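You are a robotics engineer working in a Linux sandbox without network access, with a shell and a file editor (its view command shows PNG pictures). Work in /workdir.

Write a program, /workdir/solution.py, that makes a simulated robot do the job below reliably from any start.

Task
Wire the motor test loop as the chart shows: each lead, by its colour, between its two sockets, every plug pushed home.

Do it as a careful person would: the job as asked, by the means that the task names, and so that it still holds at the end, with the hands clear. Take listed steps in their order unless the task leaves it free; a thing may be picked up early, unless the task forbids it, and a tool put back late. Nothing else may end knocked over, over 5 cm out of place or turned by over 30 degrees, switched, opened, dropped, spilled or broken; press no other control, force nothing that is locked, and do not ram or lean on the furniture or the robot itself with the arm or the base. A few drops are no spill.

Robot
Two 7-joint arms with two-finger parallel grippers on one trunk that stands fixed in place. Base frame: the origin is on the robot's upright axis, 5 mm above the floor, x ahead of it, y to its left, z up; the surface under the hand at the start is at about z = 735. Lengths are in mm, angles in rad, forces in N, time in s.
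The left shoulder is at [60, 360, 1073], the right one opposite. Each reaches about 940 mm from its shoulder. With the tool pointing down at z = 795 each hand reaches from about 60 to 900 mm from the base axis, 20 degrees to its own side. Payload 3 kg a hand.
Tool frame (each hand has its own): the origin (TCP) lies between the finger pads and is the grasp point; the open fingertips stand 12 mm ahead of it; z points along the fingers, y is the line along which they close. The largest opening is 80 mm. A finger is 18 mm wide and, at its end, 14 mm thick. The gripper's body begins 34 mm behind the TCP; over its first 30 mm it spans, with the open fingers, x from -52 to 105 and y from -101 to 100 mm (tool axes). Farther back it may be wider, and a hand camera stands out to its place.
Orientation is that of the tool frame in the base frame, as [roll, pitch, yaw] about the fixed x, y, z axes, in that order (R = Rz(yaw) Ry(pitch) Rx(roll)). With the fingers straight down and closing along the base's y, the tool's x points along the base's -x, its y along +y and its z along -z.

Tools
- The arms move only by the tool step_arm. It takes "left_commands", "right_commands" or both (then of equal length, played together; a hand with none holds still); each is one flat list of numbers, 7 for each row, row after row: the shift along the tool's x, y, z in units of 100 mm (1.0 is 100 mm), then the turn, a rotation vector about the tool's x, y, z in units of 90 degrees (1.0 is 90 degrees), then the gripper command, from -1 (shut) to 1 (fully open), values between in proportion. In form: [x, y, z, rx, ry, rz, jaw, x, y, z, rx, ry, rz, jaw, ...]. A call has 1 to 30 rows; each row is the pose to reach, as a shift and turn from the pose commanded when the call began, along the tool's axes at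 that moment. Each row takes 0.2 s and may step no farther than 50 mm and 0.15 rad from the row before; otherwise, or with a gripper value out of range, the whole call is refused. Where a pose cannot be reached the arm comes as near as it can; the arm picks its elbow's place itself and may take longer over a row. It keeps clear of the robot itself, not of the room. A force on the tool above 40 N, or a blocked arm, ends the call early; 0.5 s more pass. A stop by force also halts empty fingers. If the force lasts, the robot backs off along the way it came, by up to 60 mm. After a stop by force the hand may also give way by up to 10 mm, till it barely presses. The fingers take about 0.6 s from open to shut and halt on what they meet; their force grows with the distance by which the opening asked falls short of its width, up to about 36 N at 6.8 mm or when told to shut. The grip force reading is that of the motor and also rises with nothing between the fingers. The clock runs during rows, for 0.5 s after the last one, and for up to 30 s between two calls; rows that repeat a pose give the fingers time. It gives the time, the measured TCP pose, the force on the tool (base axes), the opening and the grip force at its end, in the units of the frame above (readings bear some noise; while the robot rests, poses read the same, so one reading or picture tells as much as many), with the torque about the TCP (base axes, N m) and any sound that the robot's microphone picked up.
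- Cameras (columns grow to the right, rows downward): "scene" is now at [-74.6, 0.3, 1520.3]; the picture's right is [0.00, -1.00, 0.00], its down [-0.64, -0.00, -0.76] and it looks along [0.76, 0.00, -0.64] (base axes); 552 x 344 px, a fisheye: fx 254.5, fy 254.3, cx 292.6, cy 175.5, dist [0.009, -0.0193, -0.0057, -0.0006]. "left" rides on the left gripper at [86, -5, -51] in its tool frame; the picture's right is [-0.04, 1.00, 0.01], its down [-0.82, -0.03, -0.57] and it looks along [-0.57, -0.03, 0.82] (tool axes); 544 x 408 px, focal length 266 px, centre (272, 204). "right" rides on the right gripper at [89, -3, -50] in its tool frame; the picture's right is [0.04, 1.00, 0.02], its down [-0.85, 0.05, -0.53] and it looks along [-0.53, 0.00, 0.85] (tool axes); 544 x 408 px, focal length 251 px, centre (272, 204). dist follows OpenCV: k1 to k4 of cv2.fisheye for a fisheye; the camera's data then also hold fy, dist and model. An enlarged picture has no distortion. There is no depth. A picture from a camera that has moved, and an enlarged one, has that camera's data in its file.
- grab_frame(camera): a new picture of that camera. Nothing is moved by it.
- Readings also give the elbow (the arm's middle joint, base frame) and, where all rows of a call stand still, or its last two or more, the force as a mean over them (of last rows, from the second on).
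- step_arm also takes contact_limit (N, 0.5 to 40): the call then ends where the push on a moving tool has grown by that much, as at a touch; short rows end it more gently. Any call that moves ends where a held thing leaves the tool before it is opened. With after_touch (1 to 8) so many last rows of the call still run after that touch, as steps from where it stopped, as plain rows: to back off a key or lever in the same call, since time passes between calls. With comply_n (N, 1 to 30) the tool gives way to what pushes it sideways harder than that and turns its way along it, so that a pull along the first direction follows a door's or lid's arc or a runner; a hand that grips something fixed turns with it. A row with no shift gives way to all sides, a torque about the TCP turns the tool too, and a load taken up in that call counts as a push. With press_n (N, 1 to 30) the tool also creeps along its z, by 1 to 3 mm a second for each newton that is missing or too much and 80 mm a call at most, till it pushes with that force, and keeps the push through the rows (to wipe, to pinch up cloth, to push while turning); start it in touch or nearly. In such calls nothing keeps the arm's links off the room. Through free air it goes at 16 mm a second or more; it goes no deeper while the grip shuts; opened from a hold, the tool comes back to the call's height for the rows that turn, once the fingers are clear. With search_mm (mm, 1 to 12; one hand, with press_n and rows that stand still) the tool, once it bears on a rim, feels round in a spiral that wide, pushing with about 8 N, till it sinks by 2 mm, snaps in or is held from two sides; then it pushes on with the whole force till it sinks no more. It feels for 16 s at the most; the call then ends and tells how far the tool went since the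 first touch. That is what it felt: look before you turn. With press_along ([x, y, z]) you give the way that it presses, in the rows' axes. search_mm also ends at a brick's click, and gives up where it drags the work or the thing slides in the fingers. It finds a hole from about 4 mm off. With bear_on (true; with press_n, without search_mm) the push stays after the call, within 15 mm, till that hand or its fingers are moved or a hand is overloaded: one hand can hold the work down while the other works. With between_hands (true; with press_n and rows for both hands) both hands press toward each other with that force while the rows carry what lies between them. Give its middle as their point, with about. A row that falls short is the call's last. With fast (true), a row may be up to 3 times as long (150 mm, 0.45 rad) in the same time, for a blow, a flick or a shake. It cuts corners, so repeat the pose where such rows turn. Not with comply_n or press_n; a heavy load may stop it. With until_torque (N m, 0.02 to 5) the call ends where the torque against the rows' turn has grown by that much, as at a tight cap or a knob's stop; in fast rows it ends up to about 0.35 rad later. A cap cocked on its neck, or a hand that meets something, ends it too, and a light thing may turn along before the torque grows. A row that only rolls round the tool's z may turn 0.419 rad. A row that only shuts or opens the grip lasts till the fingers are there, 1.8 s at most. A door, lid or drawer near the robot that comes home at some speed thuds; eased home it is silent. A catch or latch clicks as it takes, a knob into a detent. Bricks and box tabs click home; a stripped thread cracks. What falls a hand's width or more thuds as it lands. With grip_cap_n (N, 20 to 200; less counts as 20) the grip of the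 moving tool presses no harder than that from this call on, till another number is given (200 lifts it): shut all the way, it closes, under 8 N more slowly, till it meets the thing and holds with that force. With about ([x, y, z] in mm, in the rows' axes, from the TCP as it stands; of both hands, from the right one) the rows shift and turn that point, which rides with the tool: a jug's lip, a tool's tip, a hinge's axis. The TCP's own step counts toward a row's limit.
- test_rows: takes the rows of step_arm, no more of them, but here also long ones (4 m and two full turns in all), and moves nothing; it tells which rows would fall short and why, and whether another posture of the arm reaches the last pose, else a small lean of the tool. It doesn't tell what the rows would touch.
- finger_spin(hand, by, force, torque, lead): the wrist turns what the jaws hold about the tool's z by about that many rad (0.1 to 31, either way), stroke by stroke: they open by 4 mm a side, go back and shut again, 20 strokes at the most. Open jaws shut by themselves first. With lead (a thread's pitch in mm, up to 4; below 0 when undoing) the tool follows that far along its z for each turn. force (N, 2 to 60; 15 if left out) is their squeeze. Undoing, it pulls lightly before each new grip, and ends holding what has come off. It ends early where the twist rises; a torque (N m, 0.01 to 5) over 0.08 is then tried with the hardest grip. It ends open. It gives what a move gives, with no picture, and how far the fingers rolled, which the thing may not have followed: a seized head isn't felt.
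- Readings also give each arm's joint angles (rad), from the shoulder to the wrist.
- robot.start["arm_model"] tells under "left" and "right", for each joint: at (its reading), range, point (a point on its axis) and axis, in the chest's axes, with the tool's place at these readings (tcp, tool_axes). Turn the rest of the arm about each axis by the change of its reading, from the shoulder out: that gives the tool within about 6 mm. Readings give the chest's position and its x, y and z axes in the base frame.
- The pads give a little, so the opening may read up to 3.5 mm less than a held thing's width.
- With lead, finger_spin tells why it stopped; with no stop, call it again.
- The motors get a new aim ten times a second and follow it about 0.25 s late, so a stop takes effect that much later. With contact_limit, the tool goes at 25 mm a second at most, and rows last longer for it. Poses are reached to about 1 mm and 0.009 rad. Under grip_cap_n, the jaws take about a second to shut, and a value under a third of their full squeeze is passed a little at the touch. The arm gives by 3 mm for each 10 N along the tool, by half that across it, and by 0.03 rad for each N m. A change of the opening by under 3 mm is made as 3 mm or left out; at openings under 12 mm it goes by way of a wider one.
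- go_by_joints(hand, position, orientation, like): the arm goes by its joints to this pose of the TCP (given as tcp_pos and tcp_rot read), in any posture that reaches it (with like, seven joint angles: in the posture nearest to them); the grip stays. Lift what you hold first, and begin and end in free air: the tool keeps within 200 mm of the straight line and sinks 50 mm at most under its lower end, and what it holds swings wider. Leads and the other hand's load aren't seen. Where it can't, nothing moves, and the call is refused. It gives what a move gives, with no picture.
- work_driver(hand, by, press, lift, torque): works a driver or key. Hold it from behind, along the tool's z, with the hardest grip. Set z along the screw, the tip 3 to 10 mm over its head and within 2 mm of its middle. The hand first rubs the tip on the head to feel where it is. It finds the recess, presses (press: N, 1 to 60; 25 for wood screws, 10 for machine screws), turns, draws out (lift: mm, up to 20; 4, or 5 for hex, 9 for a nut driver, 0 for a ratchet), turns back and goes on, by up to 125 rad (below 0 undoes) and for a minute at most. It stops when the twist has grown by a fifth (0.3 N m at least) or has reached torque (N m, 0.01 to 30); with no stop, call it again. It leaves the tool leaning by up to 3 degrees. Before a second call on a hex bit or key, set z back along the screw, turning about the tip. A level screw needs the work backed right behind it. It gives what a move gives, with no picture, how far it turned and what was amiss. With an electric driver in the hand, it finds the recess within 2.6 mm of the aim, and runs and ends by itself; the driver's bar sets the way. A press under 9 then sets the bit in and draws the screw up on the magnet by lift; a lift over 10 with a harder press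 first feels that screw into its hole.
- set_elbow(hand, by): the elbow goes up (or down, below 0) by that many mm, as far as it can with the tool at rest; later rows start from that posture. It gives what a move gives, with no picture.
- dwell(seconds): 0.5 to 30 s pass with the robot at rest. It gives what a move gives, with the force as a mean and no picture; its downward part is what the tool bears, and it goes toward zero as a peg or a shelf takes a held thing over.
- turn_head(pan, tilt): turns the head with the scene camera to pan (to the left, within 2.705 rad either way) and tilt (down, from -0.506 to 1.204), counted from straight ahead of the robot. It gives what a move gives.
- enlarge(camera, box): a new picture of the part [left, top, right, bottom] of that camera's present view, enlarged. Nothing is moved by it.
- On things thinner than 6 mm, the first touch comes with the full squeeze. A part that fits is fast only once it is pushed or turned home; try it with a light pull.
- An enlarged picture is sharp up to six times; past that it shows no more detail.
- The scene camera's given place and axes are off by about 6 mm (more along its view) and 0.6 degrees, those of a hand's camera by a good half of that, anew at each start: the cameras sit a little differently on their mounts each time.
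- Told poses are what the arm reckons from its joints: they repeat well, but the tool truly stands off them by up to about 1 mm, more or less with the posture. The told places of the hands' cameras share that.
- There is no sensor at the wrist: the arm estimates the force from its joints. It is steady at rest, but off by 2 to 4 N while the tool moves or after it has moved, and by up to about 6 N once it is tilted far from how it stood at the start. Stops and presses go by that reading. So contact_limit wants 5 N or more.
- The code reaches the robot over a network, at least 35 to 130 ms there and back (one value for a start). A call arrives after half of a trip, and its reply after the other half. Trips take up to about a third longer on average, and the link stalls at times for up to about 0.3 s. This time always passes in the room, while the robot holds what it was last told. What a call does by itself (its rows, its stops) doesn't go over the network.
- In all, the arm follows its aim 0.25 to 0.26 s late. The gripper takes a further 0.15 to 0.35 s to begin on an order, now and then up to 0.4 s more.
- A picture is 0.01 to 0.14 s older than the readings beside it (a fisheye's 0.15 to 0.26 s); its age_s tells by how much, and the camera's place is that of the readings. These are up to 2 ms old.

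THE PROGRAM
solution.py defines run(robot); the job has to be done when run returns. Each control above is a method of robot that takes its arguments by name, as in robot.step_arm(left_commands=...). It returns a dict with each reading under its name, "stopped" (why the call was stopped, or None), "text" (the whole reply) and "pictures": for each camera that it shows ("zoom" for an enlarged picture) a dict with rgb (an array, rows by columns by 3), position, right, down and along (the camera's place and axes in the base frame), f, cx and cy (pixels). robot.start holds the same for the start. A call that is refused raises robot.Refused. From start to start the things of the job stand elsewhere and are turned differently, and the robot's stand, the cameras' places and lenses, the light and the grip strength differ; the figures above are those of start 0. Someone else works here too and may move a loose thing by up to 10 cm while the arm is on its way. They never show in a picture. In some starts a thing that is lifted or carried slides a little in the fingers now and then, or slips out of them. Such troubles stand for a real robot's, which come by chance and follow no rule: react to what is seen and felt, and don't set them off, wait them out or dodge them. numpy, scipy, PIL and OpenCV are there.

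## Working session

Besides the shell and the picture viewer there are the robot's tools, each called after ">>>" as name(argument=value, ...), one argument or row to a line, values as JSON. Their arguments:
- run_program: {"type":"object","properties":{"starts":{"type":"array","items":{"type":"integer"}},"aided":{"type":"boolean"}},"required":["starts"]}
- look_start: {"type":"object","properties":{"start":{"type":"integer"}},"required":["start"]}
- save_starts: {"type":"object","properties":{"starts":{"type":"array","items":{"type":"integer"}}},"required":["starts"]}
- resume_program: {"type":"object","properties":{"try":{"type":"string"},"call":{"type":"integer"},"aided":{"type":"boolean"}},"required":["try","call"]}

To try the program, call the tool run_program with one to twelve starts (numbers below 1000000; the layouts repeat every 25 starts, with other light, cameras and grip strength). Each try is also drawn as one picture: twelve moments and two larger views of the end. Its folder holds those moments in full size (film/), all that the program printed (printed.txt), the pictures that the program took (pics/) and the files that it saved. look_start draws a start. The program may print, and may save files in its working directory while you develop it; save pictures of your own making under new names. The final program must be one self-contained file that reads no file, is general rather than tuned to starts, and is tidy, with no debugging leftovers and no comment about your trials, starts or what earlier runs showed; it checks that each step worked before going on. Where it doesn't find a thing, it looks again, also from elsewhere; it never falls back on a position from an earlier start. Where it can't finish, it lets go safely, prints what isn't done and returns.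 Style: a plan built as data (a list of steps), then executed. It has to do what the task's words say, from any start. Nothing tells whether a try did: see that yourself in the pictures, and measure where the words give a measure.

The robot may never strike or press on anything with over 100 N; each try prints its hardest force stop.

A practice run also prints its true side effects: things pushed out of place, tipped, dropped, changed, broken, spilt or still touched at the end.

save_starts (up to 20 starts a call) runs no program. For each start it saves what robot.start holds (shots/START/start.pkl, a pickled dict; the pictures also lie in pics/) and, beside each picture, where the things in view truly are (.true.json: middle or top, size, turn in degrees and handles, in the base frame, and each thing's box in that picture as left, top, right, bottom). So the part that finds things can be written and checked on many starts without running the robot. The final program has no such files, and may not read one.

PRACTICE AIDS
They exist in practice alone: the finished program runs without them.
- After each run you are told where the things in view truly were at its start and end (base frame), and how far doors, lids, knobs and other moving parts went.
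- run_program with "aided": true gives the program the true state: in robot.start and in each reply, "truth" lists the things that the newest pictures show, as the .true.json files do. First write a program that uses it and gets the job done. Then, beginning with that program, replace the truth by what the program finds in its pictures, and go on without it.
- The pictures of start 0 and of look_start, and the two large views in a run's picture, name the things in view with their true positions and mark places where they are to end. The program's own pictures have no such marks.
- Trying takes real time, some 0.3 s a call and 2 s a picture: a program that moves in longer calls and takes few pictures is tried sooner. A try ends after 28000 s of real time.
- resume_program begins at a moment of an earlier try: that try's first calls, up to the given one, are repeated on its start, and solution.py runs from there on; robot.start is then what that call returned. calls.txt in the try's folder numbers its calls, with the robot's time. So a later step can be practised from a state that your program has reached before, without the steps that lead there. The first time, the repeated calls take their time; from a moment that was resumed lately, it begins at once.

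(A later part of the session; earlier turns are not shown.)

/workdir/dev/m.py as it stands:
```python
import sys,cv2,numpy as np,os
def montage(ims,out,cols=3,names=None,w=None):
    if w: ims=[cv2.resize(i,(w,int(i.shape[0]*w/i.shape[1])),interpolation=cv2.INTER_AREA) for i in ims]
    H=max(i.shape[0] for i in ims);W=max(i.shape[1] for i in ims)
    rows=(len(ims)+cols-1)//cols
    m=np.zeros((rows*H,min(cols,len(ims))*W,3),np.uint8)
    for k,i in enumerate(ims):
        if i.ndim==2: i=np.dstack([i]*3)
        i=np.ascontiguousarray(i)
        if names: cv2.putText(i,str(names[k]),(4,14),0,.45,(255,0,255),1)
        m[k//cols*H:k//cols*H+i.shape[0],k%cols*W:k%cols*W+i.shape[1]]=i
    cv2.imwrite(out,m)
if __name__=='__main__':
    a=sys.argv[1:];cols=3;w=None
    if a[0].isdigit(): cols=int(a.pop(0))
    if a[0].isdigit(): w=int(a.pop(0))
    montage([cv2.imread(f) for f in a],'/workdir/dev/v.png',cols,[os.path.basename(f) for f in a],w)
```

```bash
cd /workdir && cat src/e_plan.py
```

```text
# ---------------------------------------------------------------- choosing what to do with a lead

PLUG_TILTS = np.radians([30, 44])  # tilts at which a hand can push a plug home without meeting a box
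GRIP_BEHIND = 19.0  # from the barrel's front to the middle of the grip
STANDOFF = 75.0  # how far short of home the hand stops to look at socket and plug
USABLE_LENGTH = 440.0  # from a seated plug's tail to the front of the other plug
HANG_HEIGHT, TOUCHDOWN_HEIGHT = 545.0, 500.0  # of a hand from which a whole lead hangs
OVERHANG = 62.0  # how far beside the fingers a cord hangs down
CARRY_HEIGHT, CLEAR_HEIGHT = 62.0, 150.0  # of the TCP: above the leads, and above everything
RELAY_COST, RAKE_COST = 3.0, 7.5  # against 0 for taking a free plug straight to its socket


@dataclass(frozen=True)
class Grasp:
    arm: Arm
    pose: Pose  # with the fingers on the table
    opening: float  # 0 for shut fingers that rake the lead along
    point: np.ndarray  # on the lead
    lead_heading: float  # of the lead there, towards the plug's pin
    to_front: float  # along the lead from there to the barrel's front
    cost: float

    @property
    def on_barrel(self):
        return self.to_front < BARREL

    @property
    def flip(self):
        """0 if the plug is on the camera's side of the hand, else half a turn."""
        return np.pi * (np.cos(self.pose.heading - self.lead_heading) < 0)

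    @property
    def can_plug(self):
        return self.on_barrel and not self.flip and self.pose.tilt >= PLUG_TILTS[0]


@dataclass(frozen=True)
class Transfer:
    """Take a lead along a way: to a socket, or to a place where it is better to take."""
    colour: str
    grasp: Grasp
    way: list
    cost: float
    socket: int = None


@dataclass
class Lead:
    colour: str
    sockets: list
    seated: list  # those of its sockets that have their plug
    setbacks: list  # grasps that came to nothing
    on_top: bool = False  # whether it has been drawn out from under all other leads

    @property
    def open_sockets(self):
        return [socket for socket in self.sockets if socket not in self.seated]


def low_stretch(tilt, height):
    """From where to where, ahead of the TCP, fingertips on the table are lower than height."""
    slope, way = np.tan(np.abs(tilt)) + 1e-6, np.where(tilt < 0, -1, 1)
    edge = FINGER_TIP * np.sin(tilt) - way * FINGER_HALF_WIDTH * np.cos(tilt)
    return edge - way * height * slope, edge + way * np.minimum(height / slope, 2 * FINGER_HALF_WIDTH * np.cos(tilt))


def cheapest(things):
    return sorted(things, key=lambda thing: thing.cost)


class Planner:
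    """Finds the transfers that would bring one lead on, and what they cost."""

    def __init__(self, survey, skyline, arms, lead):
        self.survey, self.skyline, self.arms, self.lead = survey, skyline, arms, lead
        self.bench = bench = survey.bench
        self.inward = along(bench.heading)
        self.anchor = bench.sockets[lead.seated[0]] - 45 * self.inward if lead.seated else None
        self.plugs = survey.plugs(lead.colour)[:len(lead.open_sockets)]
        self.foreign = survey.clearances(lead.colour)[1]
        self.edge = survey.distances_to(~survey.on_table)

    def offers(self):
        """Pairs of a rank and a transfer, the lowest rank first; None stands for "nothing lower follows".

        A lead that has been begun goes first, then those that lie close along the boxes.
        """
        depth = -self.bench.local(self.survey.trace(self.lead.colour)[0])[:, 0].min(initial=0)
        begun = self.lead.seated or self.lead.on_top
        delay = (-6 if begun else np.clip((depth - 100) / 4, 0, 9) + depth / 100) + 0.5 * len(self.lead.setbacks)

        def ranked(least, find):
            yield delay + least, None
            yield from ((delay + transfer.cost, transfer) for transfer in cheapest(find()))

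        kinds = (0, self.direct_transfers), (RELAY_COST, self.relays), (RAKE_COST, self.rakes)
        return heapq.merge(*(ranked(*kind) for kind in kinds), key=lambda offer: offer[0])

    def direct_transfers(self):
        return [t for plug in self.plugs for t in self.pluggings(self.barrel_grasps(self.survey, self.arms, plug))]

    def relays(self):
        found = [self.barrel_grasps(self.survey, self.arms, plug) for plug in self.plugs]
        found += [self.cord_grasps(self.survey, self.arms, cord) for cord in self.loose_ends()]
        return [transfer for grasps in found for transfer in self.layings(grasps)]

    def revised(self, transfer, table):
        """What the same hand could do in place of a transfer, going by the map of a closer look."""
        grasp, colour, arms = transfer.grasp, self.lead.colour, [transfer.grasp.arm]
        plugs = sorted(table.plugs(colour), key=lambda plug: length(plug.behind(grasp.to_front) - grasp.point) - 100 * plug.score)
        if grasp.on_barrel and plugs:
            grasps = self.barrel_grasps(table, arms, plugs[0])
            direct = self.pluggings(grasps)
            if any(transfer.cost < RELAY_COST for transfer in direct):
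                return cheapest(direct)
            by_cord = self.cord_grasps(table, arms, table.cord(colour, plugs[0].front))
            return cheapest(direct + self.layings(grasps) + self.layings(by_cord))
        if grasp.on_barrel:
            return []
        cord = table.cord(colour, grasp.point)
        turns = wrap(2 * (cord.headings - grasp.lead_heading)) / 2
        cord = Cord(cord.points, grasp.lead_heading + turns,
                    grasp.to_front - (cord.points - grasp.point) @ along(grasp.lead_heading))
        near = (length(cord.points - grasp.point) < 30) & (np.abs(turns) < 0.8)
        return cheapest(self.layings(self.cord_grasps(table, arms, cord.where(near))))

    def loose_ends(self):
        """The cord, once from each loose end. Where no plug is seen, the end is where the cord is lost."""
        survey, colour = self.survey, self.lead.colour
        ends = [survey.cord(colour, plug.front) for plug in self.plugs]
        points = survey.trace(colour)[0]
        if len(points) and len(ends) < len(self.lead.open_sockets):
            known = ends[0] if ends else survey.cord(colour, np.median(points, axis=0) if self.anchor is None else self.anchor)
            while len(ends) < len(self.lead.open_sockets):
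                known = survey.cord(colour, known.points[known.distances.argmax()])
                ends.append(replace(known, distances=known.distances + 15))
        return ends

    # Taking hold

    def grasps(self, table, arms, cord, radius, styles):
        """The grasps that are free and in reach, the best first.

        Each style (turn of the hand from the lead, tilt, opening, cost) is tried at each point.
        """
        place, style = grid(range(len(cord.points)), range(len(styles))).astype(int).T
        points, headings, to_front = cord.points[place], cord.headings[place], cord.distances[place]
        turn, tilt, opening, cost = np.asarray(styles)[style].T
        ahead, aside = along(headings + turn), across(headings + turn)
        positions = self.bench.at_height(points - ahead * np.mean(low_stretch(tilt, radius), axis=0)[:, None],
                                         finger_drop(tilt)[:, None])
        stations = np.linspace(*low_stretch(tilt, radius / 2 + 4), 4).T

        def room(distances, offsets):
            offsets = np.hstack([offsets, -offsets])
            spots = (positions[:, None, None] + ahead[:, None, None] * stations[:, :, None, None]
                     + aside[:, None, None] * offsets[:, None, :, None])
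            return table.at(distances, spots).min((1, 2))

        own, foreign = table.clearances(self.lead.colour)
        under = opening[:, None] / 2 + np.linspace(0, FINGER_THICKNESS, 4)
        spare = room(foreign, np.hstack([under, opening[:, None] / 2 * np.linspace(0.1, 0.85, 4)]))
        astride = room(own, under + (3 if radius > CORD_RADIUS else 0))
        cost = cost + np.maximum(8 - spare, 0) ** 2 / 12 + np.maximum(3 - astride, 0) * 0.6
        cost += np.maximum(to_front - 60, 0) / 70 + self.penalty(points, tilt)
        found = []
        for arm, width in itertools.product(arms, np.unique(opening)):
            wrist = arm.wrist_heading(headings + turn, positions)
            strain = arm.strain(positions, wrist, tilt)
            good = np.flatnonzero((opening == width) & (strain < 1) & (spare > 1) & (astride > 0.8))
            hands = positions[good, None] + arm.shape(width) @ tool_axes(wrist[good], tilt[good]).transpose(0, 2, 1)
            found += [Grasp(arm, Pose(positions[i], wrist[i], tilt[i]), width, points[i], headings[i],
                            to_front[i], cost[i] + strain[i]) for i in good[self.skyline.clears(hands)]]
        return cheapest(found)

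    def penalty(self, points, tilt):
        """The added cost of trying again what has failed before."""
        return sum((length(points - failed.point) < 18) * (0.8 + 0.8 * (tilt == failed.pose.tilt))
                   for failed in self.lead.setbacks)

    def barrel_grasps(self, table, arms, plug):
        leans = [(0, PLUG_TILTS[0], 0), (0, PLUG_TILTS[1], 0.6), (0, 0, 0), (np.pi, 0, 0), (np.pi, PLUG_TILTS[0], 0.3)]
        skews = [(0, 22, 0), (0, 19, 0.4), (0, 16, 1.0), (20, 28, 0.6), (-20, 28, 0.6), (38, 40, 1.6), (-38, 40, 1.6)]
        axis = plug.behind(np.linspace(0, BARREL + CONE, 9)[:, None])
        propped = 1.5 * (table.at(table.clearances(plug.colour)[1], axis).min() < 3)
        styles = [(flip + np.radians(skew), tilt, opening, cost + more + propped)
                  for flip, tilt, cost in leans for skew, opening, more in skews]
        barrel = Cord(plug.behind(GRIP_BEHIND)[None], np.array([plug.heading]), np.array([GRIP_BEHIND]))
        return self.grasps(table, arms, barrel, PLUG_RADIUS, styles)

    def cord_grasps(self, table, arms, cord):
        """Beside the boxes the hand only fits at a slant to the cord, which turns as the fingers shut."""
        styles = [(flip + way * np.radians(skew), np.radians(tilt), opening, (skew / 45) ** 2 + abs(tilt) / 40)
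                  for flip in (0, np.pi) for tilt in (0, -15, 15, 30, 44)
                  for skew, opening in ((0, 15), (25, 25), (45, 38), (58, 52), (68, 72)) for way in {1, 1 - 2 * (skew > 0)}]
        cord = cord.where((cord.distances > BARREL + CONE + 16) & (cord.distances < 270))
        grasps = self.grasps(table, arms, cord, CORD_RADIUS, styles) if len(cord.points) else []
        return [grasp for grasp in grasps if grasp.to_front > BARREL + CONE + 4 + grasp.opening / 2]

    def rakes(self):
        """Transfers that draw the cord away from the boxes with the shut fingertips."""
        bench, survey, found = self.bench, self.survey, []
        lanes = np.linspace(-45, 45, 13)
        runs = np.arange(0, 56, 5.0)
        for cord in self.loose_ends():
            cord = cord.where((bench.local(cord.points)[:, 0] > -90) & (cord.distances > 60) & (cord.distances < 270)
                              & (np.abs(np.sin(cord.headings - bench.heading)) > 0.75))
            for point, heading, distance in zip(cord.points, cord.headings, cord.distances):
                swept = grid(runs, lanes, [0])
                swept[:, 0] = np.abs(swept[:, 1]) * 0.4 - swept[:, 0]
                free = np.minimum.accumulate(survey.at(self.foreign, point + swept @ bench.axes).reshape(len(runs), -1).min(1))
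                run = max(runs[free > 20].max(initial=0), 25)
                spare = survey.at(self.foreign, point + grid([4, 10, 16], [-14, 0, 14], [0]) @ bench.axes).min()
                slant = 14 * abs(np.tan(heading - bench.heading + np.pi / 2))
                cost = RAKE_COST + abs(distance - 100) / 120 + max(20 - free[5], 0) / 8 + (55 - run) / 30 + 3 * (spare < 2)
                for arm, tilt, gap in itertools.product(self.arms, PLUG_TILTS, (9, 5, 2)):
                    position = bench.at_height(point + (gap + slant - low_stretch(tilt, 0)[0]) * self.inward, finger_drop(tilt))
                    pose = Pose(position, arm.wrist_heading(bench.heading, position), tilt)
                    strain = arm.strain(position, pose.heading, tilt)
                    if strain < 1 and self.skyline.clears(position + arm.shape(0) @ pose.axes.T):
                        grasp = Grasp(arm, pose, 0, point, heading, distance,
                                      cost + strain + tilt / 2 + (9 - gap) ** 2 / 30 + self.penalty(point, tilt))
                        found.append(Transfer(self.lead.colour, grasp, [pose.shifted(-(run + gap) * self.inward)], grasp.cost))
        return cheapest(found)[:3]

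    # Going to a socket

    def home_pose(self, arm, socket, tilt):
        """About where the hand is when its plug is home, or None if it cannot get there."""
        position = self.bench.sockets[socket] - GRIP_BEHIND * self.inward + (finger_drop(tilt) - PLUG_RADIUS) * UP
        pose = Pose(position, arm.wrist_heading(self.bench.heading, position), tilt)
        return pose if arm.strain(position, pose.heading, tilt) < 1 else None

    def pluggings(self, grasps):
        """Transfers that take a plug to a socket, for the best grasp of each arm and tilt.

        The first plug of a lead is lifted till the lead hangs free, and the other one is landed on a free spot.
        """
        best, found = {}, []
        for grasp in grasps:
            if grasp.can_plug:
                best.setdefault((grasp.arm, grasp.pose.tilt), grasp)
        for grasp, socket in itertools.product(best.values(), self.lead.open_sockets):
            arm, home = grasp.arm, self.home_pose(grasp.arm, socket, grasp.pose.tilt)
            if home is None:
                continue
            cost = grasp.cost + arm.strain(home.position, home.heading, home.tilt)
            last = [home.shifted(-STANDOFF * self.inward + 15 * UP)]
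            rest = [other for other in self.lead.open_sockets if other != socket]
            if rest and not self.tail_can_stay(grasp, socket, rest[0]):
                more, poses = self.landing(grasp, home, rest[0])
                cost, last = cost + more, poses + last
            else:
                cost += 4 * (abs(home.heading - grasp.pose.heading) > 3.6)
            if np.isfinite(cost):
                found.append(Transfer(self.lead.colour, grasp, self.carrying(arm, grasp.pose, last), cost, socket))
        return found

    def tail_can_stay(self, grasp, socket, rest):
        """Whether the other plug may be left where it is while this one goes to its socket."""
        if not self.lead.on_top or len(self.plugs) < 2:
            return False
        tail, sockets = max(self.plugs, key=lambda plug: length(plug.front - grasp.point)), self.bench.sockets
        return (length(sockets[socket] - tail.front) < USABLE_LENGTH - 60
                and (sockets[rest] - sockets[socket]) @ (tail.front - grasp.point) > 0
                and any(other.can_plug and other.cost < 1.5 and self.home_pose(other.arm, rest, other.pose.tilt)
                        for other in self.barrel_grasps(self.survey, self.arms, tail)))

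    def carrying(self, arm, start, last):
        """The way from start through the last poses, over the lowest safe height."""
        z = max(self.bench.table_z + CARRY_HEIGHT, start.position[2])
        while not arm.passes(self.skyline, [start.at_z(z), last[0].at_z(max(z, last[0].position[2]))]):
            z += 12
        return [start.at_z(z), last[0].at_z(max(z, last[0].position[2])), *last]

    # Putting a plug down

    def spot_costs(self, points, headings, sockets, scatter):
        """The cost of leaving a plug, give or take scatter, at each point with each heading."""
        bench, survey = self.bench, self.survey
        cost = np.full(len(points), np.inf)
        for taker, socket, tilt in itertools.product(self.arms, sockets, PLUG_TILTS):
            if self.home_pose(taker, socket, tilt):
                positions, tilts = bench.at_height(points, finger_drop(tilt)), np.full(len(points), tilt)
                wrist = taker.wrist_heading(headings, positions)
                strain = np.max([taker.strain(positions, wrist + play, tilts) for play in (-0.3, 0.3)], axis=0)
                fits = (strain < 1) & (np.abs(wrist - bench.heading) < np.pi)
                way = length(points - bench.sockets[socket])
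                cost = np.minimum(cost, np.where(fits, strain + way / 500 + 2 * (tilt - PLUG_TILTS[0]), np.inf))
        turn = np.minimum(np.abs(wrap(headings - bench.heading)) + 0.4, np.pi / 2)
        cost[-bench.local(points)[:, 0] < np.maximum(102 * np.sin(turn), 50) + scatter] = np.inf
        cost[survey.at(self.edge, points) < 35 + scatter] = np.inf
        cost += np.maximum(110 - survey.at(survey.distances_to(survey.bulky), points), 0) / 40
        patch = grid([-14, 0, 16], [-22, -11, 0, 11, 22])
        patches = points[:, None] + along(headings)[:, None] * patch[:, :1] + across(headings)[:, None] * patch[:, 1:]
        return cost + 4 * np.exp(-survey.at(self.foreign, patches).min(1) / scatter)

    def landing(self, grasp, home, rest):
        """The cost and the poses of hanging the lead free and landing its tail for the socket rest."""
        bench, arm = self.bench, grasp.arm
        spots = grid(np.arange(-240, -60, 10), np.arange(-340, 381, 10), [0])
        points, beside = bench.world(spots), spots[:, 1] - bench.local(home.position)[1]
        headings = bench.heading + np.arctan2(beside / 2, spots[:, 0] + 300)
        hands = bench.at_height(points + OVERHANG * self.inward, HANG_HEIGHT)
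        strain = arm.strain(hands, np.full(len(hands), home.heading), np.full(len(hands), home.tilt))
        cost = self.spot_costs(points, headings, [rest], 18) + np.where(strain < 1, 0.5 * strain, np.inf)
        cost[(np.abs(beside) < 80) | (length(points - home.position) > USABLE_LENGTH - 70)] = np.inf
        cost += 1.5 * (beside * bench.local(bench.sockets[rest] - home.position + bench.origin)[1] < 0)
        best = cost.argmin()
        hang = replace(home, position=hands[best])
        touchdown = hang.at_z(bench.table_z + TOUCHDOWN_HEIGHT)

        # The lead is drawn out along itself, so the hand rises close to where it took hold.
        way = length(hands - grasp.point) + 1000 * (strain > 0.7) + 2 * np.abs(spots[:, 0] + 160)
        top = replace(home, position=hands[(way + 3 * np.maximum(np.abs(spots[:, 1]) - bench.half_length, 0)).argmin()])
        return 0.5 * cost[best], [top, hang, touchdown, touchdown.shifted(-130 * (along(headings[best]) + UP))]

    def laying(self, grasp, start=None):
        """The transfer that lays the grasped end where a hand can take it to its socket; else None."""
        bench, survey, arm, tilt = self.bench, self.survey, grasp.arm, grasp.pose.tilt
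        spots = grid(np.arange(-250, -60, 12), np.arange(-336, 373, 12), np.radians(np.arange(-120, 121, 20)))
        points, headings = bench.world(spots * [1, 1, 0]), bench.heading + spots[:, 2]
        trail = grasp.to_front - GRIP_BEHIND
        cost = self.spot_costs(points, headings, self.lead.open_sockets, 12 + trail / 20)
        points, headings, cost = (values[np.isfinite(cost)] for values in (points, headings, cost))

        # The hand sets the dangling plug on its spot, and lays the cord down as it backs away.
        height = finger_drop(tilt) + 22 + trail
        tops = bench.at_height(points - min(0.8 * trail, OVERHANG) * along(headings), height)
        drops = bench.at_height(points - trail * along(headings), finger_drop(tilt))
        wrist, tilts = arm.wrist_heading(headings + grasp.flip, drops), np.full(len(points), tilt)
        strain = np.maximum(arm.strain(drops, wrist, tilts), arm.strain(tops, wrist, tilts))
        cost += np.where(strain < 1, 0.5 * strain, np.inf) + (wrist - grasp.pose.heading) ** 2 / 8
        cost += length(drops - grasp.point) / 500 + np.maximum(22 - survey.at(self.foreign, drops), 0) / 30
        cost[survey.at(self.edge, drops) < 25] = np.inf
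        if self.anchor is not None:
            taut = np.maximum(length(drops - self.anchor), length(tops - self.anchor)) + grasp.to_front - USABLE_LENGTH
            cost[taut > 0] = np.inf

        # A cord that is left bent or pushed together springs back and takes the plug along.
        before, behind = (survey.cord(self.lead.colour, grasp.point + way * along(grasp.lead_heading)) for way in (15, -20))
        if len(before.points) == len(behind.points) > 0:
            cord = before.where(before.distances >= behind.distances)
            if len(cord.points):
                lie = drops - cord.points[np.abs(cord.distances - 190).argmin()]
                cost += 0.6 * wrap(headings - heading_of(lie)) ** 2 + np.maximum(130 - length(lie), 0) / 60
        for i in np.argsort(cost)[:200]:
            top, goal = Pose(tops[i], wrist[i], tilt), Pose(drops[i], wrist[i], tilt)
            if np.isfinite(cost[i]) and arm.passes(self.skyline, [top, goal]):
                way = self.carrying(arm, start or grasp.pose, [top, goal.shifted(20 * UP), goal])
                return Transfer(self.lead.colour, grasp, way, RELAY_COST + grasp.cost + 0.5 * cost[i])
        return None

    def layings(self, grasps):
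        """Transfers that lay the lead down, for the best grasp of each arm and way round."""
        best = {}
        for grasp in grasps:
            if grasp.cost < grasps[0].cost + 2.5:
                best.setdefault((grasp.arm, grasp.flip), grasp)
        return [transfer for transfer in map(self.laying, best.values()) if transfer]
```

```bash
cd /workdir && cat src/f_job.py; cat dev/hooks.py; cat dev/build.sh; cat dev/dv.py
```

```text
# ---------------------------------------------------------------- the job

LOOK_OPENING = 60.0
STANDOFF = 75.0  # how far short of home the hand stops to look at socket and plug


class Job:
    """The robot, what it has found out, and the steps that it can take."""

    def __init__(self, robot):
        self.robot = robot
        self.head = Head(robot)
        self.arms = [Arm(robot, "left"), Arm(robot, "right")]
        self.bench = None
        self.skyline = None
        self.sighting = None  # the picture in which the boxes were found, and the sockets' pixels
        self.wiring = {}  # colour -> its two sockets, counted from the left
        self.seated = {}  # socket -> colour of the plug that is home in it
        self.sockets_for = {}  # arm -> the sockets' places as that arm reckons them

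    def park(self):
        table_z = self.bench.table_z if self.bench else ROUGH_TABLE_Z
        for arm in self.arms:
            arm.park(table_z + CLEAR_HEIGHT)

    # Finding things

    def find_boxes(self):
        for pan, tilt in ((0.04, 0.68), (0.15, 0.62), (-0.1, 0.72), (0.45, 0.68), (-0.4, 0.68)):
            self.head.aim(pan, tilt)
            near = 800 * along(pan) + (ROUGH_TABLE_Z + SOCKET_HEIGHT) * UP
            view = self.head.look(near, 2.6)
            pixels = find_terminals(view, near, SOCKET_RADIUS, (112, 152), 0.365)
            if pixels is not None:
                self.bench = Bench(view.on_plane(pixels, near))
                self.sighting = view.picture, pixels
                return
        raise Setback("the row of boxes is not to be seen")

    def read_chart(self):
        for aside, zoom in ((0, 3.6), (100, 5), (-100, 5), (0, 5), (280, 3.6), (-280, 3.6)):
            near = self.bench.world([280, aside, 170])
            view = self.head.look(near, zoom)
            terminals = find_terminals(view, near, 7.0, (62, 104), 0.42)
            self.wiring = (terminals is not None and read_wiring(view, terminals)) or {}
            if self.wiring:
                return
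        raise Setback("the chart cannot be read")

    def sweep_poses(self, arm, back, height):
        """Poses along the row, from the arm's own end, that show each box from both sides."""
        middles = self.bench.local(self.bench.sockets)[:, 1].reshape(BOXES, 2).mean(1)
        stops = np.r_[middles[0] + 45, (middles[1:] + middles[:-1]) / 2, middles[-1] - 45]
        for aside in stops[::arm.side]:
            position = self.bench.world([-back, aside, height])
            pose = Pose(position, arm.wrist_heading(self.bench.heading, position), np.radians(40))
            if arm.strain(position, pose.heading, pose.tilt) < 1:
                yield pose

    def sight_sockets(self, arm, back, height):
        """The sockets that one hand's camera can place from two sides, by their numbers."""
        sights = [[] for _ in self.bench.sockets]
        offset, shifts = np.zeros(3), []
        for pose in self.sweep_poses(arm, back, height):
            if not arm.try_move(pose, opening=40):
                break
            if len(shifts) < 2 and arm.calibrate_camera():
                shifts.append(arm.camera_shift)
            view = arm.look()
            for number, guess in enumerate(self.bench.sockets):
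                if view.shows(guess + offset, 12):
                    seen = find_socket(view, guess + offset, self.bench.heading, number % 2, 42)
                    if seen is not None:
                        sights[number].append((view.picture, view.project(seen)))
                        offset = (seen - guess) * 0.7
        self.park()
        if not shifts:
            raise Setback(f"the {arm.name} camera does not make out its fingers")
        arm.camera_shift = np.mean(shifts, axis=0)
        found = {}
        for number, pairs in enumerate(sights):
            views = [(View(picture, arm.camera_shift), pixel) for picture, pixel in pairs]
            if len(views) > 1:
                point, miss = meet([v.origin for v, _ in views], [v.origin + v.rays(pixel) for v, pixel in views])
                if miss < 2.5:
                    found[number] = point
        return found

    def measure_sockets(self):
        found = {arm: {} for arm in self.arms}
        for back, height in ((115, 75), (95, 90), (135, 100)):
            for arm in self.arms:
                found[arm] = {**self.sight_sockets(arm, back, height), **found[arm]}
            places = [[own[n] for own in found.values() if n in own] for n in range(2 * BOXES)]
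            if all(places):
                self.bench = Bench([np.mean(place, axis=0) for place in places])
                self.head.register(*self.sighting, self.bench.sockets)
                for arm, own in found.items():
                    self.sockets_for[arm] = [own.get(n, shared) for n, shared in enumerate(self.bench.sockets)]
                return
        raise Setback("not all sockets can be measured")

    def survey(self):
        """Map the table with the scene camera."""
        self.park()
        bench = self.bench
        views = [self.head.look(bench.world([-130, aside, 0]), 5.2) for aside in (60, -230, 360)]
        corners = bench.world(grid([-420, 75], [-460, 580], [0]))
        if bench.outline is None:
            bench.outline = TableMap(bench, views, corners, 1.0, 3.5).table_outline()
        table = TableMap(bench, views, corners, 1.0, 3.5, self.seated_hulls())
        self.skyline = Skyline(bench, table, self.seated)
        return table

    def seated_hulls(self):
        plug = grid([-BARREL - CONE, 0], [-7, 7], [-7, 7]) @ self.bench.axes
        return [self.bench.sockets[socket] + plug for socket in self.seated]

    def look_pose(self, grasp):
        """A pose above a grasp from which the hand's camera has it in the middle of the picture."""
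        arm = grasp.arm
        sight = arm.camera_place + 165 * arm.camera_axes[:, 2]
        pose = replace(grasp.pose, position=grasp.point - grasp.pose.axes @ sight)
        while not self.is_clear(arm, [pose, grasp.pose.at_z(pose.position[2])], LOOK_OPENING):
            pose = pose.shifted(12 * UP)
        return pose

    def look_closely(self, grasp):
        arm, pose = grasp.arm, self.look_pose(grasp)
        over = max(self.bench.table_z + CLEAR_HEIGHT, pose.position[2])
        detour = [arm.aim.at_z(max(over, arm.aim.position[2])), pose.at_z(over)]
        arm.move(*([] if self.is_clear(arm, [arm.aim, pose], LOOK_OPENING) else detour), pose, opening=LOOK_OPENING)
        hulls = [arm.to_base(finger) for finger in finger_hulls(arm.opening)] + self.seated_hulls()
        corners = grasp.point + grid([-110, 110], [-110, 110], [0])
        return TableMap(self.bench, [arm.look(grasp.point, 1.7)], corners, 0.5, grasp.point[2] - self.bench.table_z, hulls)

    def is_clear(self, arm, poses, opening=24):
        shape = np.vstack([arm.shape(opening), [[28, 0, 30]]])
        path = [poses[0]] + interpolate(poses, 12)
        return self.skyline.clears(np.vstack([pose.position + shape @ pose.axes.T for pose in path]))

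    # Handling a lead

    def wire_lead(self, colour, leniency):
        """Get both plugs of one lead home."""
        setbacks = []
        for _ in range(10):
            sockets = self.wiring[colour]
            taken = [socket for socket in sockets if socket in self.seated]
            if len(taken) == 2:
                return
            anchor = self.bench.sockets[taken[0]] - 45 * along(self.bench.heading) if taken else None
            lead = Lead(colour, [socket for socket in sockets if socket not in taken], anchor, setbacks)
            survey = self.survey()
            planner = Planner(self.bench, survey, self.skyline, lead, leniency)
            transfer = self.first_in_reach(planner.transfers(self.arms, survey.plugs(colour)[:len(lead.open_sockets)]))
            if transfer is None:
                raise Setback(f"the {colour} lead cannot be taken as it lies")
            try:
                transfer = self.confirm(planner, transfer)
                self.carry_out(colour, transfer)
            except Setback as setback:
                print(f"{colour} lead: {setback}; trying again")
                setbacks.append(transfer.grasp)
                self.let_go(transfer.grasp.arm)
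        if not all(socket in self.seated for socket in self.wiring[colour]):
            raise Setback(f"the {colour} lead is not connected yet")

    def first_in_reach(self, transfers):
        for transfer in itertools.islice(transfers, 25):
            grasp = transfer.grasp
            if grasp.arm.can_follow([self.look_pose(grasp), grasp.pose, *self.route(transfer), transfer.goal]):
                return transfer
        return None

    def confirm(self, planner, transfer):
        """Look from the hand and fit the transfer to what lies there now."""
        for _ in range(3):
            planned = transfer.grasp
            table = self.look_closely(planned)
            transfer = self.first_in_reach(planner.revised(transfer, table, table.plugs(planner.lead.colour), self.arms))
            if transfer is None:
                raise Setback("seen from close by, it cannot be taken there")
            if length(transfer.grasp.point - planned.point) < 36:
                return transfer
        raise Setback("it does not lie where it was seen")

    def carry_out(self, colour, transfer):
        grasp, arm = transfer.grasp, transfer.grasp.arm
        held = self.take(grasp)
        arm.move(*self.route(transfer), step=22)
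        self.check_hold(grasp)
        if transfer.socket is None:
            self.lay_down(arm, transfer.goal)
        else:
            self.plug_in(arm, colour, transfer.socket, held)

    def take(self, grasp):
        """Feel for the table with the fingers astride the lead, and shut them."""
        arm = grasp.arm
        z = arm.aim.position[2]
        while not self.is_clear(arm, [arm.aim.at_z(z), grasp.pose.at_z(z)], LOOK_OPENING):
            z += 12
        above = grasp.pose.shifted(14 * UP)
        arm.move(arm.aim.at_z(z), grasp.pose.at_z(z), above.shifted(8 * UP), step=30, opening=grasp.opening)
        arm.move(above, step=3)
        arm.take_measured_as_aim()
        for _ in range(2):
            arm.try_move(grasp.pose.shifted(-4 * UP), step=1.5, contact_limit=6)
            rise = arm.position[2] - grasp.pose.position[2]
            if rise < 2.2:
                break
        if rise > (4.0 if grasp.on_barrel else 2.5):
            raise Setback("a finger came down on something")
        arm.set_opening(0)
        self.check_hold(grasp)
        middle = self.bench.at_height(grasp.point, rise + PLUG_RADIUS)
        held = arm.to_tool([middle + distance * along(grasp.lead_heading) for distance in (grasp.to_front, grasp.to_front + PIN)])
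        return held * [1, 0, 1]

    @staticmethod
    def check_hold(grasp):
        least, most = (6.5, 11.5) if grasp.on_barrel else (0.6, 8.0)
        if not least < grasp.arm.opening < most:
            raise Setback(f"the fingers do not hold it (they are {grasp.arm.opening} mm apart)")

    def route(self, transfer):
        """The way from a grasp to just short of its goal, as low as is safe."""
        grasp, goal = transfer.grasp, transfer.goal
        trail = min(grasp.to_front - GRIP_BEHIND, LONGEST_DANGLE)
        if transfer.socket is not None:
            last = [goal.shifted(-STANDOFF * along(self.bench.heading) + 15 * UP)]
        else:
            ahead = along(goal.heading - grasp.pose.heading + grasp.lead_heading)
            last = [goal.shifted(22 * UP)]
            if 0 < trail < LONGEST_DANGLE:
                last.insert(0, goal.shifted(0.8 * trail * ahead + (trail + 25) * UP))
        z = max(self.bench.table_z + 62, last[0].position[2])
        while not self.is_clear(grasp.arm, [grasp.pose.at_z(z), last[0].at_z(z)]):
            z += 12
        return [grasp.pose.at_z(z), last[0].at_z(z), *last]

    def lay_down(self, arm, pose):
        arm.try_move(pose.shifted(1.5 * UP), step=4, contact_limit=8)
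        arm.set_opening(20)
        arm.move(arm.aim.shifted(25 * UP), step=10)

    def let_go(self, arm):
        """Put down whatever the hand still holds, clear of the boxes, and open it."""
        if arm.asked_opening > 0:
            return
        down = arm.aim.at_z(self.bench.table_z + finger_drop(arm.aim.tilt))
        if arm.opening > 0.5 and arm.position[2] > down.position[2] + 6:
            for _ in range(12):
                if self.bench.local(down.position)[0] < -130 and self.is_clear(arm, [down]):
                    break
                down = down.shifted(-15 * along(self.bench.heading))
            arm.try_move(down.at_z(arm.aim.position[2]), step=15)
            arm.try_move(down.shifted(1.5 * UP), step=4, contact_limit=8)
        arm.set_opening(22)

    # Plugging in

    def plug_in(self, arm, colour, number, held):
        inward = along(self.bench.heading)
        socket = self.sockets_for[arm][number]
        view = arm.look(socket, 2.5)
        seen = find_socket(view, socket, self.bench.heading, number % 2, 6)
        if seen is not None:
            ray = view.rays(view.project(seen))
            socket = view.origin + ray * ((socket - view.origin) @ ray)
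        arm.look(arm.to_base(held[0] - (held[1] - held[0]) * 0.8), 2.5)
        front, tip = held
        pose = arm.aim
        home = replace(pose, position=socket + PIN * inward - pose.axes @ tip)
        arm.move(home.shifted(-(PIN + 22) * inward), step=15)
        arm.move(home.shifted(-(PIN + 12) * inward), step=2.5)
        arm.take_measured_as_aim()
        arm.move(home.shifted(-(PIN + 4) * inward), step=2)
        arm.take_measured_as_aim()
        arm.sounds.clear()
        arm.try_move(home, step=1.5, contact_limit=6)
        arm.press(inward, 27, search_mm=5)
        snapped = any("snap" in sound for sound in arm.sounds)
        short = (home.position - arm.position) @ inward
        if not snapped:
            arm.move(arm.aim.shifted(-30 * inward), step=4)
            raise Setback(f"the plug stopped {short:.1f} mm short of home")
        arm.set_opening(19)
        arm.move(arm.aim.shifted(22 * UP - 6 * inward), step=8)
        arm.move(pose.shifted(12 * UP), step=25)
        arm.look(socket - 18 * inward, 2.5)
        self.seated[number] = colour

    def lead_order(self):
        """The colours that are not done; first those whose plugs lie nearest to the boxes."""
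        survey = self.survey()

        def depth(colour):
            return -max((self.bench.local(plug.behind(GRIP_BEHIND))[0] for plug in survey.plugs(colour)[:2]), default=0)

        return sorted(self.unfinished(), key=depth)

    def unfinished(self):
        return [colour for colour in COLOURS if sum(c == colour for c in self.seated.values()) < 2]


@dataclass(frozen=True)
class Step:
    title: str
    action: object
    arguments: tuple = ()


PREPARATION = [
    Step("clear the view", Job.park),
    Step("find the boxes", Job.find_boxes),
    Step("read the chart", Job.read_chart),
    Step("measure the sockets", Job.measure_sockets),
]
LENIENCIES = (0.0, 0.0, 1.0, 2.0, 3.0)  # one for each round of wiring


def wiring_plan(job, leniency):
    return [Step(f"connect the {colour} lead", Job.wire_lead, (colour, leniency)) for colour in job.lead_order()]


def execute(job, step):
    """Take one step; tells whether it worked."""
    try:
        step.action(job, *step.arguments)
        return True
    except (Setback, job.robot.Refused) as trouble:
        print(f"Could not {step.title}: {trouble}")
        for arm in job.arms:
            job.let_go(arm)
        return False


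def run(robot):
    job = Job(robot)
    if all(execute(job, step) for step in PREPARATION):
        for leniency in LENIENCIES:
            if job.unfinished():
                for step in wiring_plan(job, leniency):
                    execute(job, step)
    execute(job, Step("take the hands away", Job.park))
    left_over = job.unfinished()
    print(f"Not done: the {', '.join(left_over)} lead(s)." if left_over else "All leads are connected.")


# ---- development hooks
import pickle, time, traceback
_log={};_out=open('trace.txt','w');_T0=time.time();_S={'n':0,'truth':None,'clock':0,'ctx':'','pic':0}
_print=print
np.set_printoptions(precision=1,suppress=True,linewidth=200)
def note(*a): _print('%3d %4.0f'%(_S['n'],_S['clock']),*a,file=_out,flush=True)
def print(*a): note('PRINT',*a); _print(*a)
class _R:
    def __init__(s,r): s.r=r; s.start=r.start; s.Refused=r.Refused
    def __getattr__(s,name):
        def f(**kw):
            _S['n']+=1
            try: r=getattr(s.r,name)(**kw)
            except s.Refused as e: note('REFUSED',name,e); raise
            _S['truth']=r.get('truth'); _S['clock']=r.get('clock',_S['clock'])
            if name=='test_rows' and 'short' in r['text']: note('  test',r['text'][:130])
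            if name=='step_arm':
                h='left' if 'left_commands' in kw else 'right'
                ex={k:v for k,v in r.items() if not k.startswith(('left_','right_','chest','head ','truth','pictures','text','clock','stopped','stops so','left joints','right joints'))}
                st=r['stopped'] or ''
                if ex or (st and 'as was asked' not in st): note('  reply',st[15:110],ex,r[h+'_wrist_force'],r[h+'_opening'])
            for c,p in r['pictures'].items():
                _S['pic']+=1; j=_S.get('job'); cam=kw.get('camera')
                arm=[a for a in j.arms if a.name==cam] if j else []
                _log[_S['pic']]=dict({k:v for k,v in p.items() if k!='rgb'},file='%03d_%s.png'%(_S['pic'],c),cam=cam,ctx=_S['ctx'],truth=r.get('truth'),call=_S['n'],
                    **(dict(pose=(arm[0].position,arm[0].axes),opening=arm[0].opening,shift=arm[0].camera_shift) if arm else {}))
            return r
        return f
_NAMES={v:k for k,v in vars(Job).items() if callable(v)}
def _wrap(cls,name,pre=None,post=None):
    if not hasattr(cls,name): return
    o=getattr(cls,name)
    def f(s,*a,**k):
        c=_S['ctx'];_S['ctx']=name
        if pre: pre(s,*a)
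        try: r=o(s,*a,**k)
        finally: _S['ctx']=c
        if post: post(s,r,*a)
        return r
    setattr(cls,name,f)
def _tp(j,colour): return [j.bench.local(o['centre']).round().astype(int).tolist()+[o['tilt']] for o in _S['truth'] or [] if o['name']==colour+' plug']
def _tr(j,t):
    if t is None: return 'none'
    g=t.grasp;b=j.bench;D=lambda a:int(round(np.degrees(a)))
    return '%s at %s lead %d hand %d tilt %d op %d front %.0f cost %.1f -> %s'%(g.arm.name,b.local(g.point)[:2].round(),D(wrap(g.lead_heading-b.heading)),D(g.pose.heading-b.heading),D(g.pose.tilt),g.opening,g.to_front,g.cost,
        'socket %d'%t.socket if t.socket is not None else 'lay %s %d'%(b.local(t.goal.position)[:2].round(),D(wrap(t.goal.heading-g.pose.heading+g.lead_heading-b.heading))))
_PAL=np.array([(0,0,255),(0,230,255),(0,200,0),(255,80,0),(0,0,0),(170,170,170),(255,255,255),(90,60,90)],np.uint8)
def _map(j,m,*a):
    im=_PAL[m.labels]; im[m.bulky]=(200,200,120); cv2.imwrite('map%03d.png'%_S['pic'],im[::-1,::-1]); _log['seated',_S['pic']]=dict(j.seated)
def _ms(j,r):
    note('sockets',j.bench.origin,round(np.degrees(j.bench.heading),1),'head',j.head.shift,np.degrees(j.head.turn),[a.camera_shift for a in j.arms],'true table',[o['foot_top_z'][0] for o in _S['truth'] or [] if 'plug' in o['name']][:2])
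    for a in j.arms: note('  own',a.name,*j.bench.local(j.sockets_for[a]).T)
_wrap(Job,'__init__',None,lambda j,r,*a:_S.update(job=j))
_wrap(Job,'measure_sockets',None,_ms)
_wrap(Job,'read_chart',None,lambda j,r:note(j.wiring))
_wrap(Job,'survey',None,_map);_wrap(Job,'look_closely',None,_map)
_wrap(Job,'wire_lead',lambda j,c,l:(note('=== lead',c,l),_S.update(col=c)))
_wrap(Planner,'transfers',lambda p,arms,plugs:note('survey p%d'%_S['pic'],[(p.bench.local(q.behind(11))[:2].round().astype(int).tolist(),int(np.degrees(wrap(q.heading-p.bench.heading))),round(float(q.score),2)) for q in plugs],_tp(p,p.lead.colour)))
_wrap(Job,'confirm',lambda j,p,t:note(' plan',_tr(j,t)),lambda j,r,p,t:note(' do p%d'%_S['pic'],_tr(j,r)))
_wrap(Job,'take',None,lambda j,r,g:note('  took rise %.1f op %.1f grip %.0f'%(g.arm.position[2]-g.pose.position[2],g.arm.opening,g.arm.reply[g.arm.name+'_grip_force']),g.arm.force))
_wrap(Job,'plug_in',None,lambda j,r,arm,c,*a:note('  plugged p%d'%_S['pic'],_tp(j,c)))
_wrap(Arm,'press',lambda a,*k:note('  press from',_S['job'].bench.local(a.position),a.force),lambda a,*k:note('  press to',_S['job'].bench.local(a.position)))
PREPARATION=[replace(p,action=getattr(Job,_NAMES[p.action])) for p in PREPARATION]
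_run=run
def run(robot):
    try: _run(_R(robot))
    except Exception: note(traceback.format_exc()); raise
    finally:
        j=_S.get('job'); note('real time %.0f'%(time.time()-_T0))
        if j and j.bench: _log['job']=dict(sockets=j.bench.sockets,origin=j.bench.origin,outline=j.bench.outline,head=(j.head.shift,j.head.turn))
        pickle.dump(_log,open('log.pkl','wb'))
#!/bin/bash
cd /workdir; if [ "$1" = final ]; then cat src/*.py > solution.py; else cat src/*.py dev/hooks.py "$@" > solution.py; fi; python3 -m py_compile solution.py && wc -l solution.py
import sys,pickle,time,glob;sys.path.insert(0,'/workdir/dev')
from m import montage
for f in sorted(glob.glob('/workdir/src/*.py')): exec(compile(open(f).read(),f,'exec'))
np.set_printoptions(precision=1,suppress=True,linewidth=200)
PAL=np.array([(0,0,255),(0,230,255),(0,200,0),(255,80,0),(0,0,0),(170,170,170),(255,255,255),(90,60,90)],np.uint8)
def draw(m,plugs=(),k=1):
    im=PAL[m.labels].copy(); im[m.bulky]=(200,200,120)
    im=cv2.resize(im,None,fx=k,fy=k,interpolation=cv2.INTER_NEAREST)
    for p in plugs:
        a,b=[tuple(int(v*k) for v in m.indices(m.seen_at(q))[::-1]) for q in(p.behind(28),p.behind(-14))]
        cv2.arrowedLine(im,a,b,(255,0,255),1,tipLength=.2)
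    return np.ascontiguousarray(im[::-1,::-1])
def load(run):
    import os
    d=glob.glob('/workdir/runs/%s'%run)[0]; L=pickle.load(open(d+'/log.pkl','rb'))
    fs=sorted([f for f in os.listdir(d+'/pics') if f.endswith('.png') and not f.startswith('000_')],key=lambda f:int(f.split('_')[0]))
    for k,f in enumerate(fs,1):
        if k in L: L[k]['file']=d+'/pics/'+f
    return L
def pic(L,k):
    if 'rgb' not in L[k]: L[k]['rgb']=cv2.imread(L[k]['file'])[...,::-1].copy()
    return L[k]
def bench_of(L):
    b=Bench(L['job']['sockets']); b.origin=L['job']['origin']; b.outline=L['job']['outline']; return b
def survey_of(L,k):
    b=bench_of(L); V=[View(pic(L,i),*L['job']['head']) for i in(k-2,k-1,k)]; seated=L['seated',k]
    plug=grid([-BARREL-CONE,0],[-7,7],[-7,7])@b.axes
    return b,V,TableMap(b,V,b.world(grid([-420,75],[-460,580],[0])),1.0,3.5,[b.sockets[s]+plug for s in seated]),seated
```

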